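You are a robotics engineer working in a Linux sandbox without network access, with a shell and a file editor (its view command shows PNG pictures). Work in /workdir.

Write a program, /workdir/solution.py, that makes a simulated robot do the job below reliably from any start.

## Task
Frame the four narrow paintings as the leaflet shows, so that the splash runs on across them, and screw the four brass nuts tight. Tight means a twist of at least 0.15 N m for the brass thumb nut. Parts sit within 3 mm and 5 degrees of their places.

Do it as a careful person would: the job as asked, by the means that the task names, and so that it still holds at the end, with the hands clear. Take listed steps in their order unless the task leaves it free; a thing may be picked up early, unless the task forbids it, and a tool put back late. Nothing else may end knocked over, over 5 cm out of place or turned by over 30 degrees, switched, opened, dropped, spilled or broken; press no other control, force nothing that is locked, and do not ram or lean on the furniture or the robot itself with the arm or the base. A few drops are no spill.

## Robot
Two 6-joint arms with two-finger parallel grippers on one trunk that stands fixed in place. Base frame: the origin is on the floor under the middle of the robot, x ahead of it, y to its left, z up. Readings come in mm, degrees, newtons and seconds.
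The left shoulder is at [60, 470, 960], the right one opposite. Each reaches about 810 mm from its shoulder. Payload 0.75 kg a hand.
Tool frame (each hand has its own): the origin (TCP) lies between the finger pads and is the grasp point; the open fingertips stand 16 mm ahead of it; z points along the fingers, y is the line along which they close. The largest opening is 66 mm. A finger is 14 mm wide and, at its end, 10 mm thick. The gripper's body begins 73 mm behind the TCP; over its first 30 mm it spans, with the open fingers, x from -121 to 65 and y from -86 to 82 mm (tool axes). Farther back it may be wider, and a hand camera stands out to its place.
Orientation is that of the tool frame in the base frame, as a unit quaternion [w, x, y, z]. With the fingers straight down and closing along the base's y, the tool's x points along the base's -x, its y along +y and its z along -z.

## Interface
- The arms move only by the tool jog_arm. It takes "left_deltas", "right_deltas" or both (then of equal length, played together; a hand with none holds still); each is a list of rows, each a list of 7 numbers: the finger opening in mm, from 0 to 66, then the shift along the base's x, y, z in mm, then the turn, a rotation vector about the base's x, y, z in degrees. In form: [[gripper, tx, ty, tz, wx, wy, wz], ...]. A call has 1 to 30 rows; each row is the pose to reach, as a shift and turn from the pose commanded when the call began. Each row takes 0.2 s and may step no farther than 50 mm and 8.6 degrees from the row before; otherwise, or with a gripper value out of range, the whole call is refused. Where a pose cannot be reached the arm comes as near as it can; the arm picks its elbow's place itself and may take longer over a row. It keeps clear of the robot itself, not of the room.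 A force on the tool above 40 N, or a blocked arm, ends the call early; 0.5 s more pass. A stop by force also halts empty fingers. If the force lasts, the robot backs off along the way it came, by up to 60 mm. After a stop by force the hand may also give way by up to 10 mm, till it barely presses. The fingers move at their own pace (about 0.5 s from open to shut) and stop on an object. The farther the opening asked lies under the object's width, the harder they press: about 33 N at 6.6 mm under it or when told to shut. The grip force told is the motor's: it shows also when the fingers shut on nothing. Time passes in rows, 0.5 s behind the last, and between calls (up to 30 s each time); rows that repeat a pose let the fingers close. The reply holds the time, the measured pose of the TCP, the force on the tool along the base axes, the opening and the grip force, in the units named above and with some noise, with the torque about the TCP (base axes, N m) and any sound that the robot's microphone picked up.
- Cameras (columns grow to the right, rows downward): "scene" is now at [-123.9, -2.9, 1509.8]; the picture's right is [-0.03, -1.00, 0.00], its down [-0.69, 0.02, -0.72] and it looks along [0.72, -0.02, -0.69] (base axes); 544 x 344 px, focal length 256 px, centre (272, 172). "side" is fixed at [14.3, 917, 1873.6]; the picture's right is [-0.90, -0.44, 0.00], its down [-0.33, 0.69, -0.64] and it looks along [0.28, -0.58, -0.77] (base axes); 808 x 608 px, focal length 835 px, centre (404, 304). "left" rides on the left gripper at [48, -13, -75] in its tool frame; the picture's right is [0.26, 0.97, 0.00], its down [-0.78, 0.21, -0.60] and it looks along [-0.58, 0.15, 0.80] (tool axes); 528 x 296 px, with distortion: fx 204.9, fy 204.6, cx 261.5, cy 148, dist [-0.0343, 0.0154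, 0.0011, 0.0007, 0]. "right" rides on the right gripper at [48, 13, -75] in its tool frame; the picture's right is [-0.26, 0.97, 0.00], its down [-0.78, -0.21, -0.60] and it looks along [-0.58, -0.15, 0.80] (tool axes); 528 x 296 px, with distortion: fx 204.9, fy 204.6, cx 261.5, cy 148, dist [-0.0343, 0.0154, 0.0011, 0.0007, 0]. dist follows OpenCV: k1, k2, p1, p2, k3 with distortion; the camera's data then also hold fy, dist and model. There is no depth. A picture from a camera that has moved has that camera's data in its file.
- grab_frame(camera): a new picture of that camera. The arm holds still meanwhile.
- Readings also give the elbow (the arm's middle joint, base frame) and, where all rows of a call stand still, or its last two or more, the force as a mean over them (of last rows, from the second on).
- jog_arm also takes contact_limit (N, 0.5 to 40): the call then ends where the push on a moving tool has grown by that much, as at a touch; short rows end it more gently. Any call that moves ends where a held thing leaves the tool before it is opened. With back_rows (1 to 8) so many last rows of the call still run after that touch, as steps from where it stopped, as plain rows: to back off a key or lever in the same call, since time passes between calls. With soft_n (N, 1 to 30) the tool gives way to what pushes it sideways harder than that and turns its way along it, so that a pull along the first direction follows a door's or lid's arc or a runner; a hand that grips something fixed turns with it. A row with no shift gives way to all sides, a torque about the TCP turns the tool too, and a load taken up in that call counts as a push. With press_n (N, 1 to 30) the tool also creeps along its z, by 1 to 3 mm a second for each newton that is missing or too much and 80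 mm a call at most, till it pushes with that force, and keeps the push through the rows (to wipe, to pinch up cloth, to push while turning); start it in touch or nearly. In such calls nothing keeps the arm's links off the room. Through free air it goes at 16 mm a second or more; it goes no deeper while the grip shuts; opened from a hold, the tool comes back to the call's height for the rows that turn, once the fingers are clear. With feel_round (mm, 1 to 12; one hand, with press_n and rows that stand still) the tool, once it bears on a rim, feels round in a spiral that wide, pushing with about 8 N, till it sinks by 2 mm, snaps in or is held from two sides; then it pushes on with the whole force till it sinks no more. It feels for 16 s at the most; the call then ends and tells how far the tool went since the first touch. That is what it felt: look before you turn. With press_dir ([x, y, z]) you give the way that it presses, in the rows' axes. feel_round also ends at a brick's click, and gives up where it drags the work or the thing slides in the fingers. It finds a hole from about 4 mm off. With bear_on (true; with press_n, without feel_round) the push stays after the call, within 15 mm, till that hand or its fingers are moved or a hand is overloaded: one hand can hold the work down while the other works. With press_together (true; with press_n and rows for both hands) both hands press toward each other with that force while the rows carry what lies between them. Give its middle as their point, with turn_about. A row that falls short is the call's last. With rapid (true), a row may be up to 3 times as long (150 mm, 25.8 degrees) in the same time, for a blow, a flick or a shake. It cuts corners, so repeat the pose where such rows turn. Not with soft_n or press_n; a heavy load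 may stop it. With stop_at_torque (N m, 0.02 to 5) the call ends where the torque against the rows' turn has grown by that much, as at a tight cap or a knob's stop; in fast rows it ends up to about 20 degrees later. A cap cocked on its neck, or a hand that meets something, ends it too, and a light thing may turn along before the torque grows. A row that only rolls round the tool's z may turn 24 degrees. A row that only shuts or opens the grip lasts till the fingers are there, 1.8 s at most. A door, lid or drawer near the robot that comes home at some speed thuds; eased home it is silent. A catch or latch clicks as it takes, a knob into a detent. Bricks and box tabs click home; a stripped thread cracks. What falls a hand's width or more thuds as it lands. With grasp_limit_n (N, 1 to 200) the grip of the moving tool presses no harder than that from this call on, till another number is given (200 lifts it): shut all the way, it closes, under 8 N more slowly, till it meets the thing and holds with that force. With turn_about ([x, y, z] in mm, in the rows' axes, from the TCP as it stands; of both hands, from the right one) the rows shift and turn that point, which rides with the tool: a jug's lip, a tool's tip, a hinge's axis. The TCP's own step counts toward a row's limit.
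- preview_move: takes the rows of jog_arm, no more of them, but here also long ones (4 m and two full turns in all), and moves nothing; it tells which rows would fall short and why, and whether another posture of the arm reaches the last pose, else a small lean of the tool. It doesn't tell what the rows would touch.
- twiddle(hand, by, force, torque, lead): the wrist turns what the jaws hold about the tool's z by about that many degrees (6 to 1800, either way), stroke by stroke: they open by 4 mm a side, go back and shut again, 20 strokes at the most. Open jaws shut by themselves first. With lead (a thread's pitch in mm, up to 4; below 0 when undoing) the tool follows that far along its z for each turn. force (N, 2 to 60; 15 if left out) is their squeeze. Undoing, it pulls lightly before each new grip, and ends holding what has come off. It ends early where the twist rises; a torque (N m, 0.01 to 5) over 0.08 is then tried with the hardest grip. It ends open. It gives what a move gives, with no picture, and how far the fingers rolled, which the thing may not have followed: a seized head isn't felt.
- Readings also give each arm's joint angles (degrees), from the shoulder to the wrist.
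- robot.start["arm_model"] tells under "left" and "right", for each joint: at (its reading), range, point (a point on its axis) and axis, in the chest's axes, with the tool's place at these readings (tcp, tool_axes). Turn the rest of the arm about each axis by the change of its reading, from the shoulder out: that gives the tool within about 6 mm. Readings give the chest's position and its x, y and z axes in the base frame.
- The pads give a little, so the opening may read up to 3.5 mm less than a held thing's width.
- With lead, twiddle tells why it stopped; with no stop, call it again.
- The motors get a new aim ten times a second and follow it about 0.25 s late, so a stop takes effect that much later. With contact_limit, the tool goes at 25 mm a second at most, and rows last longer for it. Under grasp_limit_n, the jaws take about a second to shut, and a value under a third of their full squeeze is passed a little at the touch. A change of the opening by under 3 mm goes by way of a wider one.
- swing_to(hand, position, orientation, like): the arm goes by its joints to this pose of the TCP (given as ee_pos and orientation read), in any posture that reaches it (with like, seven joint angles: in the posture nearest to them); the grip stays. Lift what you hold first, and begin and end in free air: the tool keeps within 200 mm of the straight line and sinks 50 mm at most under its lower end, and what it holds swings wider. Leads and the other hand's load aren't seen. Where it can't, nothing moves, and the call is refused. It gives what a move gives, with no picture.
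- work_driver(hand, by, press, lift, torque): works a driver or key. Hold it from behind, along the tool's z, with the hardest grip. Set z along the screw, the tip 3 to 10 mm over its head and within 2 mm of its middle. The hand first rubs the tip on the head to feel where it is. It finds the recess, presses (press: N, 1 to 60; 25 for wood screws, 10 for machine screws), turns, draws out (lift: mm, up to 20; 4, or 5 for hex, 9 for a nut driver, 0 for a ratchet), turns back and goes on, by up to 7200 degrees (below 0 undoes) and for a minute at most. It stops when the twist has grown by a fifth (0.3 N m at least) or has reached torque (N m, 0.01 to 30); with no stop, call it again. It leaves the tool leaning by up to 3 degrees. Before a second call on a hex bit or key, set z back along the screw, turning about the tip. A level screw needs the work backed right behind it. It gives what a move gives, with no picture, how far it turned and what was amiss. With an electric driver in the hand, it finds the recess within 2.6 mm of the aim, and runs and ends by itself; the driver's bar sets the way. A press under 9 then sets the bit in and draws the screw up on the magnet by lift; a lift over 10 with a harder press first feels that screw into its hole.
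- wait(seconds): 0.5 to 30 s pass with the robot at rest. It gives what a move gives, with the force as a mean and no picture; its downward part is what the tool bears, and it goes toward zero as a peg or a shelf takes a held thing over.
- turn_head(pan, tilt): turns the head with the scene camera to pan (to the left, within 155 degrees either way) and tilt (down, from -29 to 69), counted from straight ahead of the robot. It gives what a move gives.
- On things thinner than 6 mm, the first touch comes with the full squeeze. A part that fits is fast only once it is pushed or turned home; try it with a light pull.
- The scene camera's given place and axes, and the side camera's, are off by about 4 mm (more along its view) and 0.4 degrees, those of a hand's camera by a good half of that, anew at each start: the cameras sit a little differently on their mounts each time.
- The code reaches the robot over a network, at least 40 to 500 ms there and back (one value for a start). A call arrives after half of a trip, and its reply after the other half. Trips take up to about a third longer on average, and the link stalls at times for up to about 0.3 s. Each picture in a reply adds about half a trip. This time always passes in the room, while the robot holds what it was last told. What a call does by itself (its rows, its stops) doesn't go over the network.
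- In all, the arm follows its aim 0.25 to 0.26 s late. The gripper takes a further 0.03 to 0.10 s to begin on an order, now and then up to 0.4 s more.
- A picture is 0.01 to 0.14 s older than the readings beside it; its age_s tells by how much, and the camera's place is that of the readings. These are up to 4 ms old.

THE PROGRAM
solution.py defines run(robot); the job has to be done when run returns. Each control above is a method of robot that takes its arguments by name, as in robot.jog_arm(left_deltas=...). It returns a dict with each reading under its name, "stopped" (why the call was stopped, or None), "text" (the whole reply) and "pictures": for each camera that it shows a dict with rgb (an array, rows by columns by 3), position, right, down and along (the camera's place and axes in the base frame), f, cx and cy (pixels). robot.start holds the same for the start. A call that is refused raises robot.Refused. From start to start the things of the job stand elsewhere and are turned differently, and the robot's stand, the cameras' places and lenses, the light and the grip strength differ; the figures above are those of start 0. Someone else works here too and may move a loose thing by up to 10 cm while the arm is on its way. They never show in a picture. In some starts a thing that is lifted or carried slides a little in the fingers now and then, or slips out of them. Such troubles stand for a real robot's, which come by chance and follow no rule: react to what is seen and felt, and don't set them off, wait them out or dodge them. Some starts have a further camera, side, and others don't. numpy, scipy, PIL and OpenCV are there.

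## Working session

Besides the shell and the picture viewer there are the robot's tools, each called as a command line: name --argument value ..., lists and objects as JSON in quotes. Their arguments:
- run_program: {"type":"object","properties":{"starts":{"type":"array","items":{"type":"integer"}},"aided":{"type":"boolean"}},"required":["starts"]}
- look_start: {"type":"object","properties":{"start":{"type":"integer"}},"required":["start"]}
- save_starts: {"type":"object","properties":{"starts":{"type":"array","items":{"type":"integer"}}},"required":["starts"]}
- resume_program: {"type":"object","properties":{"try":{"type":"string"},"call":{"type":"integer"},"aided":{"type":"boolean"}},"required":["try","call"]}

Start 0 reads:
time: 0.0
left_ee_pos: [356.4, 219.5, 1072.1]
left_orientation: [-0.005, 0.001, 1.0, 0.004]
left_contact_force: [-0.1, -0.3, 0.3]
left_wrist_torque: [0.03, -0.04, 0.02]
left_opening: 66.0
left_gripper_force: 0.0
left_joint angles: [40.2, 6.2, 0.0, 80.0, 0.0, 94.6, 40.1]
left_elbow: [130.2, 412.4, 1251.6]
right_ee_pos: [283.6, -60.8, 1071.0]
right_orientation: [-0.003, -0.001, 1.0, -0.006]
right_contact_force: [1.0, 0.0, -0.9]
right_wrist_torque: [-0.01, -0.01, 0.01]
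right_opening: 66.2
right_gripper_force: 0.0
right_joint angles: [61.4, 23.8, 0.0, 54.6, 0.0, 102.4, 61.2]
right_elbow: [144.2, -317.7, 1212.6]
chest position: [-0.1, -0.1, 959.9]
chest axes: [[1.0, 0.0, 0.0], [0.0, 1.0, 0.0], [0.0, 0.0, 1.0]]
head pan, tilt: [-2.0, 43.9]
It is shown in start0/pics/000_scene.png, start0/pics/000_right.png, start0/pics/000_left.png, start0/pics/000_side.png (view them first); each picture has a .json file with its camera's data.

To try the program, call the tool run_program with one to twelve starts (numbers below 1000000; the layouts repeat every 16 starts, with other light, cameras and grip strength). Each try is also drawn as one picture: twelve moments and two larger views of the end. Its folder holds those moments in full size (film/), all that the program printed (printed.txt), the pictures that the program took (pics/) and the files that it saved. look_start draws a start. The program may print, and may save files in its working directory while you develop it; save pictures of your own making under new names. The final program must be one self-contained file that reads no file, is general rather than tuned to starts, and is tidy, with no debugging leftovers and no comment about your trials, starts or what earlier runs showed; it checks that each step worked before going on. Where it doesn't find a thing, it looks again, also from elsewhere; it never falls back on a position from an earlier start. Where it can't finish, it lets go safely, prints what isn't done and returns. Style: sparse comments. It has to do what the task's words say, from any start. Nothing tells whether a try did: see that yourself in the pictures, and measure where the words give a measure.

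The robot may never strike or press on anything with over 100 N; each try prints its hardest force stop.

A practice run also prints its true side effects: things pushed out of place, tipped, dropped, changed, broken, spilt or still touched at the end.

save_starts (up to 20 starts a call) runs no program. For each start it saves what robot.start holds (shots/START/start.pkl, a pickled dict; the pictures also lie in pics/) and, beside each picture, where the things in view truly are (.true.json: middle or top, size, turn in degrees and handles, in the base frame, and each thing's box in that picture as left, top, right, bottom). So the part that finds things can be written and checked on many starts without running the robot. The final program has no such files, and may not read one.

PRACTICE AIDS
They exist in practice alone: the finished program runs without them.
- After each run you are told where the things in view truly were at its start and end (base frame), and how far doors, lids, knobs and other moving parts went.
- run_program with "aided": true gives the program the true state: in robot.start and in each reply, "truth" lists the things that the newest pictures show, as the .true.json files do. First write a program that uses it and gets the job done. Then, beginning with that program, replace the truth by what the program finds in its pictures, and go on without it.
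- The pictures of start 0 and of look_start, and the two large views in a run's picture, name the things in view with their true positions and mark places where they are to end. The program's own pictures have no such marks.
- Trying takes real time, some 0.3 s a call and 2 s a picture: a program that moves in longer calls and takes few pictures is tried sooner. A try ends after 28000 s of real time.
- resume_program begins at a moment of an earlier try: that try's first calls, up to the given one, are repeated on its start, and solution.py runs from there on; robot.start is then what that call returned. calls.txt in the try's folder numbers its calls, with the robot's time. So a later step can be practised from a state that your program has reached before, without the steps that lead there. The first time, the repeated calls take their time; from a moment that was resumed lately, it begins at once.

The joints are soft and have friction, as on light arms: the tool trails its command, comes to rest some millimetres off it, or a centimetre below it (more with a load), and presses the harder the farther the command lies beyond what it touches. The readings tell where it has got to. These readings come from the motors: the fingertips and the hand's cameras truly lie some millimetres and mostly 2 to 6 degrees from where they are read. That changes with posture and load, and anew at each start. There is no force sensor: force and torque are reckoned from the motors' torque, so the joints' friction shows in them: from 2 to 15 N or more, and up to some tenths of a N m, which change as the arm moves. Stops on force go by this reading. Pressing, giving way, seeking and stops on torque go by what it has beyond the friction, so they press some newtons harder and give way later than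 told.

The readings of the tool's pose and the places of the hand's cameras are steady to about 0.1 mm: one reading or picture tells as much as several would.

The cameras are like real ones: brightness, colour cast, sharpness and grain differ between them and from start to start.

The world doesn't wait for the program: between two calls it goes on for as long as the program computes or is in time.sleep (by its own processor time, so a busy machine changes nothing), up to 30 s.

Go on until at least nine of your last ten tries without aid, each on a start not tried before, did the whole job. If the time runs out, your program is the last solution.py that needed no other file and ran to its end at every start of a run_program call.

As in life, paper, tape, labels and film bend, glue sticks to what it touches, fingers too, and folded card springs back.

```bash
cd /workdir; ls -laR . | head -50; for f in start0/pics/*.json; do echo $f; cat $f; echo; done; nproc; free -g; python -V
```

```text
.:
total 16
drwxr-xr-x  4 agent agent 4096 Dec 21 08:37 .
drwxr-xr-x 22 root  root  4096 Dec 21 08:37 ..
drwxr-xr-x  2 agent agent 4096 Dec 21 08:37 pics
drwxr-xr-x  3 agent agent 4096 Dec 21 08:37 start0

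./pics:
total 8
drwxr-xr-x 2 agent agent 4096 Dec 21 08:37 .
drwxr-xr-x 4 agent agent 4096 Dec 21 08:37 ..

./start0:
total 12
drwxr-xr-x 3 agent agent 4096 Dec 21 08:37 .
drwxr-xr-x 4 agent agent 4096 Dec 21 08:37 ..
drwxr-xr-x 2 agent agent 4096 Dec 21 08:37 pics

./start0/pics:
total 1416
drwxr-xr-x 2 agent agent   4096 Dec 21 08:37 .
drwxr-xr-x 3 agent agent   4096 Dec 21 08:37 ..
-rw-r--r-- 1 agent agent    271 Jan  1  1970 000_left.json
-rw-r--r-- 1 agent agent 216860 Jan  1  1970 000_left.png
-rw-r--r-- 1 agent agent    274 Jan  1  1970 000_right.json
-rw-r--r-- 1 agent agent 226638 Jan  1  1970 000_right.png
-rw-r--r-- 1 agent agent    196 Jan  1  1970 000_scene.json
-rw-r--r-- 1 agent agent 258256 Jan  1  1970 000_scene.png
-rw-r--r-- 1 agent agent    196 Jan  1  1970 000_side.json
-rw-r--r-- 1 agent agent 716250 Jan  1  1970 000_side.png
start0/pics/000_left.json
{"position": [309.0, 205.8, 1147.9], "right": [-0.2545, 0.967, 0.01], "down": [0.7808, 0.1994, 0.5921], "along": [0.5706, 0.1584, -0.8058], "f": 204.9, "cx": 261.5, "cy": 148.0, "fy": 204.6, "dist": [-0.0343, 0.0154, 0.0011, 0.0007, 0], "model": "radial", "age_s": 0.034}
start0/pics/000_right.json
{"position": [236.3, -46.6, 1146.8], "right": [0.2545, 0.967, -0.0135], "down": [0.7787, -0.1965, 0.5958], "along": [0.5734, -0.1622, -0.803], "f": 204.9, "cx": 261.5, "cy": 148.0, "fy": 204.6, "dist": [-0.0343, 0.0154, 0.0011, 0.0007, 0], "model": "radial", "age_s": 0.017}
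start0/pics/000_scene.json
{"position": [-123.9, -2.9, 1509.8], "right": [-0.0343, -0.9994, 0.0], "down": [-0.6929, 0.0238, -0.7207], "along": [0.7203, -0.0247, -0.6933], "f": 255.7, "cx": 272.0, "cy": 172.0, "age_s": 0.04}
start0/pics/000_side.json
{"position": [14.3, 917.0, 1873.6], "right": [-0.9001, -0.4357, 0.0], "down": [-0.3339, 0.6897, -0.6425], "along": [0.2799, -0.5783, -0.7663], "f": 835.2, "cx": 404.0, "cy": 304.0, "age_s": 0.038}
2
               total        used        free      shared  buff/cache   available
Mem:               3           0           3           0           0           3
Swap:              0           0           0
Python 3.13.15
```

View /workdir/start0/pics/000_scene.png

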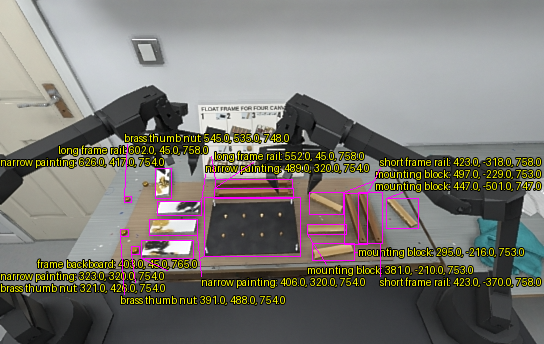

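View /workdir/start0/pics/000_side.png

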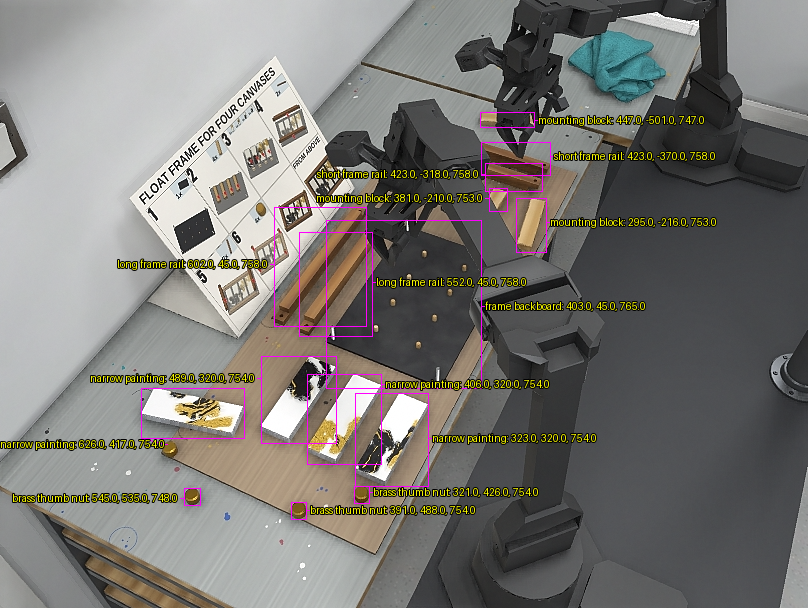

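View /workdir/start0/pics/000_left.png

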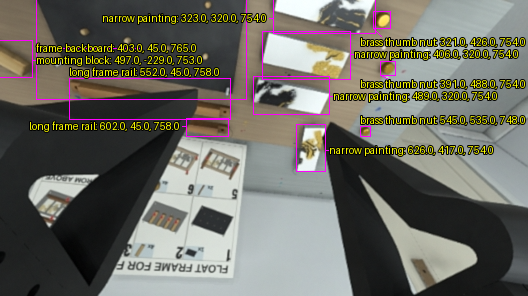

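View /workdir/start0/pics/000_right.png

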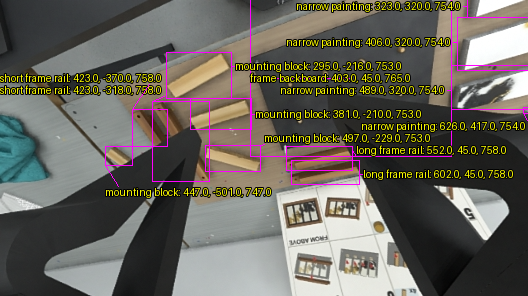

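save_starts --starts '[0,1,2,3,4,5,6,7,8,9,10,11,12,13,14,15]'

```text
shots/0: start.pkl, pics/000_scene.true.json, pics/000_right.true.json, pics/000_left.true.json, pics/000_side.true.json
shots/1: start.pkl, pics/000_scene.true.json, pics/000_right.true.json, pics/000_left.true.json, pics/000_side.true.json
shots/2: start.pkl, pics/000_scene.true.json, pics/000_right.true.json, pics/000_left.true.json, pics/000_side.true.json
shots/3: start.pkl, pics/000_scene.true.json, pics/000_right.true.json, pics/000_left.true.json, pics/000_side.true.json
shots/4: start.pkl, pics/000_scene.true.json, pics/000_right.true.json, pics/000_left.true.json, pics/000_side.true.json
shots/5: start.pkl, pics/000_scene.true.json, pics/000_right.true.json, pics/000_left.true.json, pics/000_side.true.json
shots/6: start.pkl, pics/000_scene.true.json, pics/000_right.true.json, pics/000_left.true.json, pics/000_side.true.json
shots/7: start.pkl, pics/000_scene.true.json, pics/000_right.true.json, pics/000_left.true.json, pics/000_side.true.json
shots/8: start.pkl, pics/000_scene.true.json, pics/000_right.true.json, pics/000_left.true.json, pics/000_side.true.json
shots/9: start.pkl, pics/000_scene.true.json, pics/000_right.true.json, pics/000_left.true.json, pics/000_side.true.json
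shots/10: start.pkl, pics/000_scene.true.json, pics/000_right.true.json, pics/000_left.true.json, pics/000_side.true.json
shots/11: start.pkl, pics/000_scene.true.json, pics/000_right.true.json, pics/000_left.true.json, pics/000_side.true.json
shots/12: start.pkl, pics/000_scene.true.json, pics/000_right.true.json, pics/000_left.true.json, pics/000_side.true.json
shots/13: start.pkl, pics/000_scene.true.json, pics/000_right.true.json, pics/000_left.true.json, pics/000_side.true.json
shots/14: start.pkl, pics/000_scene.true.json, pics/000_right.true.json, pics/000_left.true.json, pics/000_side.true.json
shots/15: start.pkl, pics/000_scene.true.json, pics/000_right.true.json, pics/000_left.true.json, pics/000_side.true.json
```

```bash
cd /workdir; ls shots shots/0 shots/0/pics; for f in shots/0/pics/*.true.json; do echo $f; cat $f; echo; done | head -c 9000
```

```text
shots:
0
1
10
11
12
13
14
15
2
3
4
5
6
7
8
9

shots/0:
pics
start.pkl

shots/0/pics:
000_left.json
000_left.png
000_left.true.json
000_right.json
000_right.png
000_right.true.json
000_scene.json
000_scene.png
000_scene.true.json
000_side.json
000_side.png
000_side.true.json
shots/0/pics/000_left.true.json
{"time_s": 0.0, "things": [{"name": "frame backboard", "centre": [403.0, 45.0, 765.0], "size": [309.0, 214.0, 39.0], "yaw": -90.0, "tilt": 0, "foot_top_z": [746.0, 785.0], "box": [36, -2, 246, 99]}, {"name": "mounting block", "centre": [295.0, -216.0, 753.0], "size": [129.0, 29.0, 15.0], "yaw": -82.0, "tilt": 0, "foot_top_z": [746.0, 761.0]}, {"name": "narrow painting", "centre": [489.0, 320.0, 754.0], "size": [50.0, 150.0, 16.0], "yaw": 0.0, "tilt": 0, "foot_top_z": [746.0, 762.0], "box": [253, 76, 329, 114]}, {"name": "mounting block", "centre": [381.0, -210.0, 753.0], "size": [129.0, 29.0, 15.0], "yaw":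 -90.0, "tilt": 0, "foot_top_z": [746.0, 761.0]}, {"name": "narrow painting", "centre": [323.0, 320.0, 754.0], "size": [50.0, 150.0, 16.0], "yaw": -180.0, "tilt": 0, "foot_top_z": [746.0, 762.0], "box": [273, -2, 375, 33]}, {"name": "mounting block", "centre": [447.0, -501.0, 747.0], "size": [129.0, 29.0, 15.0], "yaw": 19.0, "tilt": 0, "foot_top_z": [740.0, 755.0]}, {"name": "narrow painting", "centre": [626.0, 417.0, 754.0], "size": [50.0, 151.0, 16.0], "yaw": 103.0, "tilt": 0, "foot_top_z": [746.0, 762.0], "box": [296, 124, 325, 171]}, {"name": "mounting block", "centre": [497.0, -229.0, 753.0], "size": [129.0, 29.0, 15.0], "yaw": -126.0, "tilt": 0, "foot_top_z": [746.0, 761.0], "box": [-8, 40, 32, 77]}, {"name": "narrow painting", "centre": [406.0, 320.0, 754.0], "size": [50.0, 151.0, 16.0], "yaw": 0.0, "tilt": 0, "foot_top_z": [746.0, 762.0], "box": [262, 31, 350, 79]}, {"name": "long frame rail", "centre": [552.0, 45.0, 758.0], "size": [309.0, 20.0, 24.0], "yaw": -90.0, "tilt": 0, "foot_top_z": [746.0, 770.0], "box": [69, 78, 230, 119]}, {"name": "short frame rail", "centre": [423.0, -318.0, 758.0], "size": [214.0, 20.0, 24.0], "yaw": 0.0, "tilt": 0, "foot_top_z": [746.0, 770.0]}, {"name": "long frame rail", "centre": [602.0, 45.0, 758.0], "size": [309.0, 20.0, 24.0], "yaw": -90.0, "tilt": 0, "foot_top_z": [746.0, 770.0], "box": [186, 118, 228, 136]}, {"name": "short frame rail", "centre": [423.0, -370.0, 758.0], "size": [214.0, 20.0, 24.0], "yaw": 0.0, "tilt": 0, "foot_top_z": [746.0, 770.0]}, {"name": "brass thumb nut", "centre": [321.0, 426.0, 754.0], "size": [21.0, 21.0, 16.0], "yaw": -93.0, "tilt": 0, "foot_top_z": [746.0, 762.0], "box": [373, 11, 390, 28]}, {"name": "brass thumb nut", "centre": [391.0, 488.0, 754.0], "size": [21.0, 21.0, 16.0], "yaw": -97.0, "tilt":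 0, "foot_top_z": [746.0, 762.0], "box": [380, 61, 395, 75]}, {"name": "brass thumb nut", "centre": [545.0, 535.0, 748.0], "size": [21.0, 21.0, 16.0], "yaw": -91.0, "tilt": 0, "foot_top_z": [740.0, 756.0], "box": [360, 126, 370, 136]}]}
shots/0/pics/000_right.true.json
{"time_s": 0.0, "things": [{"name": "frame backboard", "centre": [403.0, 45.0, 765.0], "size": [309.0, 214.0, 39.0], "yaw": -90.0, "tilt": 0, "foot_top_z": [746.0, 785.0], "box": [250, -2, 451, 156]}, {"name": "mounting block", "centre": [295.0, -216.0, 753.0], "size": [129.0, 29.0, 15.0], "yaw": -82.0, "tilt": 0, "foot_top_z": [746.0, 761.0], "box": [166, 52, 231, 98]}, {"name": "narrow painting", "centre": [489.0, 320.0, 754.0], "size": [50.0, 150.0, 16.0], "yaw": 0.0, "tilt": 0, "foot_top_z": [746.0, 762.0], "box": [451, 65, 532, 109]}, {"name": "mounting block", "centre": [381.0, -210.0, 753.0], "size": [129.0, 29.0, 15.0], "yaw": -90.0, "tilt": 0, "foot_top_z": [746.0, 761.0], "box": [190, 98, 251, 129]}, {"name": "narrow painting", "centre": [323.0, 320.0, 754.0], "size": [50.0, 150.0, 16.0], "yaw": -180.0, "tilt": 0, "foot_top_z": [746.0, 762.0], "box": [467, -5, 535, 17]}, {"name": "mounting block", "centre": [447.0, -501.0, 747.0], "size": [129.0, 29.0, 15.0], "yaw": 19.0, "tilt": 0, "foot_top_z": [740.0, 755.0], "box": [105, 146, 132, 165]}, {"name": "narrow painting", "centre": [626.0, 417.0, 754.0], "size": [50.0, 151.0, 16.0], "yaw": 103.0, "tilt": 0, "foot_top_z": [746.0, 762.0], "box": [523, 107, 531, 113]}, {"name": "mounting block", "centre": [497.0, -229.0, 753.0], "size": [129.0, 29.0, 15.0], "yaw": -126.0, "tilt": 0, "foot_top_z": [746.0, 761.0], "box": [205, 145, 260, 171]}, {"name": "narrow painting", "centre": [406.0, 320.0, 754.0], "size": [50.0, 151.0, 16.0], "yaw": 0.0, "tilt": 0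, "foot_top_z": [746.0, 762.0], "box": [457, 17, 534, 70]}, {"name": "long frame rail", "centre": [552.0, 45.0, 758.0], "size": [309.0, 20.0, 24.0], "yaw": -90.0, "tilt": 0, "foot_top_z": [746.0, 770.0], "box": [286, 146, 352, 170]}, {"name": "short frame rail", "centre": [423.0, -318.0, 758.0], "size": [214.0, 20.0, 24.0], "yaw": 0.0, "tilt": 0, "foot_top_z": [746.0, 770.0], "box": [152, 101, 209, 181]}, {"name": "long frame rail", "centre": [602.0, 45.0, 758.0], "size": [309.0, 20.0, 24.0], "yaw": -90.0, "tilt": 0, "foot_top_z": [746.0, 770.0], "box": [291, 160, 359, 184]}, {"name": "short frame rail", "centre": [423.0, -370.0, 758.0], "size": [214.0, 20.0, 24.0], "yaw": 0.0, "tilt": 0, "foot_top_z": [746.0, 770.0], "box": [132, 109, 167, 146]}, {"name": "brass thumb nut", "centre": [321.0, 426.0, 754.0], "size": [21.0, 21.0, 16.0], "yaw": -93.0, "tilt": 0, "foot_top_z": [746.0, 762.0]}, {"name": "brass thumb nut", "centre": [391.0, 488.0, 754.0], "size": [21.0, 21.0, 16.0], "yaw": -97.0, "tilt": 0, "foot_top_z": [746.0, 762.0]}, {"name": "brass thumb nut", "centre": [545.0, 535.0, 748.0], "size": [21.0, 21.0, 16.0], "yaw": -91.0, "tilt": 0, "foot_top_z": [740.0, 756.0]}]}
shots/0/pics/000_scene.true.json
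{"time_s": 0.0, "things": [{"name": "frame backboard", "centre": [403.0, 45.0, 765.0], "size": [309.0, 214.0, 39.0], "yaw": -90.0, "tilt": 0, "foot_top_z": [746.0, 785.0], "box": [204, 197, 300, 256]}, {"name": "mounting block", "centre": [295.0, -216.0, 753.0], "size": [129.0, 29.0, 15.0], "yaw": -82.0, "tilt": 0, "foot_top_z": [746.0, 761.0], "box": [312, 243, 354, 260]}, {"name": "narrow painting", "centre": [489.0, 320.0, 754.0], "size": [50.0, 150.0, 16.0], "yaw": 0.0, "tilt": 0, "foot_top_z": [746.0, 762.0], "box": [157, 201, 201, 215]}, {"name": "mounting block", "centre": [381.0, -210.0, 753.0], "size": [129.0, 29.0, 15.0], "yaw": -90.0, "tilt": 0, "foot_top_z": [746.0, 761.0], "box": [307, 224, 346, 234]}, {"name": "narrow painting", "centre": [323.0, 320.0, 754.0], "size": [50.0, 150.0, 16.0], "yaw": -180.0, "tilt": 0, "foot_top_z": [746.0, 762.0], "box": [141, 240, 193, 258]}, {"name": "mounting block", "centre": [447.0, -501.0, 747.0], "size": [129.0, 29.0, 15.0], "yaw": 19.0, "tilt": 0, "foot_top_z": [740.0, 755.0], "box": [386, 198, 418, 228]}, {"name": "narrow painting", "centre": [626.0, 417.0, 754.0], "size": [50.0, 151.0, 16.0], "yaw": 103.0, "tilt": 0, "foot_top_z": [746.0, 762.0], "box": [155, 168, 171, 198]}, {"name": "mounting block", "centre": [497.0, -229.0, 753.0], "size": [129.0, 29.0, 15.0], "yaw": -126.0, "tilt": 0, "foot_top_z": [746.0, 761.0], "box": [309, 192, 343, 214]}, {"name": "narrow painting", "centre": [406.0, 320.0, 754.0], "size": [50.0, 151.0, 16.0], "yaw": 0.0, "tilt": 0, "foot_top_z": [746.0, 762.0], "box": [149, 219, 197, 235]}, {"name": "long frame rail", "centre": [552.0, 45.0, 758.0], "size": [309.0, 20.0, 24.0], "yaw": -90.0, "tilt": 0, "foot_top_z": [746.0, 770.0], "box": [214, 188, 293, 198]}, {"name": "short frame rail",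 "centre": [423.0, -318.0, 758.0], "size": [214.0, 20.0, 24.0], "yaw": 0.0, "tilt": 0, "foot_top_z": [746.0, 770.0], "box": [344, 193, 367, 244]}, {"name": "long frame rail", "centre": [602.0, 45.0, 758.0], "size": [309.0, 20.0, 24.0], "yaw": -90.0, "tilt": 0, "foot_top_z": [746.0, 770.0], "box": [215, 179, 292, 188]}, {"name": "short frame rail", "centre": [423.0, -370.0, 758.0], "size": [214.0, 20.0, 24.0], "yaw": 0.0, "tilt": 0, "foot_top_z": [746.0, 770.0], "box": [358, 192, 382, 243]}, {"name": "brass thumb nut", "centre": [321.0, 426.0, 754.0], "size": [21.0, 21.0, 16.0], "yaw": -93.0, "tilt": 0, "foot_top_z": [746.0, 762.0], "box": [131, 246, 139, 254]}, {"name": "brass thumb nut", "centre": [391.0, 488.0, 754.0], "size": [21.0, 21.0, 16.0], "yaw": -97.0, "tilt": 0, "foot_top_z": [746.0, 762.0], "box": [120, 229, 128, 236]}, {"name": "brass thumb nut", "centre": [545.0, 535.0, 748.0], "size": [21.0, 21.0, 16.0], "yaw": -91.0, "tilt": 0, "foot_top_z": [740.0, 756.0], "box": [124, 196, 131, 202]}]}
shots/0/pics/000_side.true.json
{"time_s": 0.0, "things": [{"name": "frame backboard", "centre": [403.0, 45.0, 765.0], "size": [309.0, 214.0, 39.0], "yaw": -90.0, "tilt": 0, "foot_top_z": [746.0, 785.0], "box": [326, 220, 481, 388]}, {"name": "mounting block", "centre": [295.0, -216.0, 753.0], "size": [129.0, 29.0, 15.0], "yaw": -82.0, "tilt": 0, "foot_top_z": [746.0, 761.0], "box": [516, 198, 546, 252]}, {"name": "narrow painting", "centre": [489.0, 320.0, 754.0], "size": [50.0, 150.0, 16.0], "yaw": 0.0, "tilt": 0, "foot_top_z": [746.0, 762.0], "box": [261, 356, 336, 443]}, {"name": "mounting block", "centre": [381.0, -210.0, 753.0], "size": [129.0, 29.0, 15.0], "yaw": -90.0, "tilt": 0, "foo
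```

```bash
cd /workdir; python -c "
import pickle
d=pickle.load(open('shots/0/start.pkl','rb'))
for k,v in d.items():
    if k=='pictures':
        for c,p in v.items(): print(c,{a:(b.shape if a=='rgb' else b) for a,b in p.items()})
    else: print(k,':',v)
"
python -c "
from PIL import Image
im=Image.open('shots/0/pics/000_side.png'); print(im.size)
im.crop((120,40,400,350)).resize((1120,1240),Image.LANCZOS).save('pics/leaf0.png')
im.crop((120,100,600,560)).resize((1440,1380),Image.LANCZOS).save('pics/tab0.png')
"; pip list 2>/dev/null
```

```text
stopped : None
text : time: 0.0
left_ee_pos: [356.4, 219.5, 1072.1]
left_orientation: [-0.005, 0.001, 1.0, 0.004]
left_contact_force: [-0.1, -0.3, 0.3]
left_wrist_torque: [0.03, -0.04, 0.02]
left_opening: 66.0
left_gripper_force: 0.0
left_joint angles: [40.2, 6.2, 0.0, 80.0, 0.0, 94.6, 40.1]
left_elbow: [130.2, 412.4, 1251.6]
right_ee_pos: [283.6, -60.8, 1071.0]
right_orientation: [-0.003, -0.001, 1.0, -0.006]
right_contact_force: [1.0, 0.0, -0.9]
right_wrist_torque: [-0.01, -0.01, 0.01]
right_opening: 66.2
right_gripper_force: 0.0
right_joint angles: [61.4, 23.8, 0.0, 54.6, 0.0, 102.4, 61.2]
right_elbow: [144.2, -317.7, 1212.6]
chest position: [-0.1, -0.1, 959.9]
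chest axes: [[1.0, 0.0, 0.0], [0.0, 1.0, 0.0], [0.0, 0.0, 1.0]]
head pan, tilt: [-2.0, 43.9]
time : 0.0
left_ee_pos : [356.4, 219.5, 1072.1]
left_orientation : [-0.005, 0.001, 1.0, 0.004]
left_contact_force : [-0.1, -0.3, 0.3]
left_wrist_torque : [0.03, -0.04, 0.02]
left_opening : 66.0
left_gripper_force : 0.0
left_joint angles : [40.2, 6.2, 0.0, 80.0, 0.0, 94.6, 40.1]
left_elbow : [130.2, 412.4, 1251.6]
right_ee_pos : [283.6, -60.8, 1071.0]
right_orientation : [-0.003, -0.001, 1.0, -0.006]
right_contact_force : [1.0, 0.0, -0.9]
right_wrist_torque : [-0.01, -0.01, 0.01]
right_opening : 66.2
right_gripper_force : 0.0
right_joint angles : [61.4, 23.8, 0.0, 54.6, 0.0, 102.4, 61.2]
right_elbow : [144.2, -317.7, 1212.6]
chest position : [-0.1, -0.1, 959.9]
chest axes : [[1.0, 0.0, 0.0], [0.0, 1.0, 0.0], [0.0, 0.0, 1.0]]
head pan, tilt : [-2.0, 43.9]
scene {'position': array([-123.9,   -2.9, 1509.8]), 'right': array([-0.0343, -0.9994,  0.    ]), 'down': array([-0.6929,  0.0238, -0.7207]), 'along': array([ 0.7203, -0.0247, -0.6933]), 'f': 255.7, 'cx': 272.0, 'cy': 172.0, 'age_s': 0.04, 'rgb': (344, 544, 3)}
right {'position': array([ 236.3,  -46.6, 1146.8]), 'right': array([ 0.2545,  0.967 , -0.0135]), 'down': array([ 0.7787, -0.1965,  0.5958]), 'along': array([ 0.5734, -0.1622, -0.803 ]), 'f': 204.9, 'cx': 261.5, 'cy': 148.0, 'fy': 204.6, 'dist': array([-0.0343,  0.0154,  0.0011,  0.0007,  0.    ]), 'model': 'radial', 'age_s': 0.017, 'rgb': (296, 528, 3)}
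left {'position': array([ 309. ,  205.8, 1147.9]), 'right': array([-0.2545,  0.967 ,  0.01  ]), 'down': array([0.7808, 0.1994, 0.5921]), 'along': array([ 0.5706,  0.1584, -0.8058]), 'f': 204.9, 'cx': 261.5, 'cy': 148.0, 'fy': 204.6, 'dist': array([-0.0343,  0.0154,  0.0011,  0.0007,  0.    ]), 'model': 'radial', 'age_s': 0.034, 'rgb': (296, 528, 3)}
side {'position': array([  14.3,  917. , 1873.6]), 'right': array([-0.9001, -0.4357,  0.    ]), 'down': array([-0.3339,  0.6897, -0.6425]), 'along': array([ 0.2799, -0.5783, -0.7663]), 'f': 835.2, 'cx': 404.0, 'cy': 304.0, 'age_s': 0.038, 'rgb': (608, 808, 3)}
arm_model : {'left': {'at': [40.2, 6.16, 0.0, 80.02, 0.04, 94.58, 40.07], 'range': [[-175.0, 175.0], [-104.0, 70.0], [0.0, 0.0], [2.0, 178.0], [-175.0, 175.0], [-105.0, 126.0], [-175.0, 175.0]], 'point': [[60.0, 470.0, -48.0], [60.0, 470.0, 0.0], [60.0, 470.0, 0.0], [129.8, 411.0, 291.9], [282.2, 282.2, 305.2], [358.4, 217.8, 311.9], [357.3, 218.6, 207.2]], 'axis': [[0.0, 0.0, -1.0], [0.6455, 0.7637, 0.0], [0.0, 0.0, 0.0], [0.6455, 0.7637, 0.0], [-0.762, 0.6441, -0.0667], [0.6455, 0.7637, -0.0006], [0.0105, -0.0081, 0.9999]], 'slides': [False, False, False, False, False, False, False], 'tcp': [356.4, 219.4, 112.2], 'tool_axes': [[-1.0, 0.0015, 0.0098], [0.0016, 1.0, 0.0081], [-0.0097, 0.0081, -0.9999]]}, 'right': {'at': [61.36, 23.77, 0.0, 54.64, 0.0, 102.42, 61.2], 'range': [[-175.0, 175.0], [-104.0, 70.0], [0.0, 0.0], [2.0, 178.0], [-175.0, 175.0], [-105.0, 126.0], [-175.0, 175.0]], 'point': [[60.0, -470.0, -48.1], [60.0, -470.0, 0.0], [60.0, -470.0, 0.0], [144.1, -316.1, 250.6], [238.0, -144.1, 290.7], [285.0, -58.1, 310.8], [284.2, -59.5, 206.1]], 'axis': [[0.0, 0.0, 1.0], [-0.8776, 0.4794, 0.0], [0.0, 0.0, 0.0], [-0.8776, 0.4794, 0.0], [0.4696, 0.8597, 0.201], [-0.8776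, 0.4794, 0.0001], [-0.007, -0.0127, -0.9999]], 'slides': [False, False, False, False, False, False, False], 'tcp': [283.6, -60.7, 111.1], 'tool_axes': [[-1.0, -0.0018, 0.0062], [-0.0019, 0.9999, -0.0127], [-0.0062, -0.0127, -0.9999]]}}
(808, 608)
```

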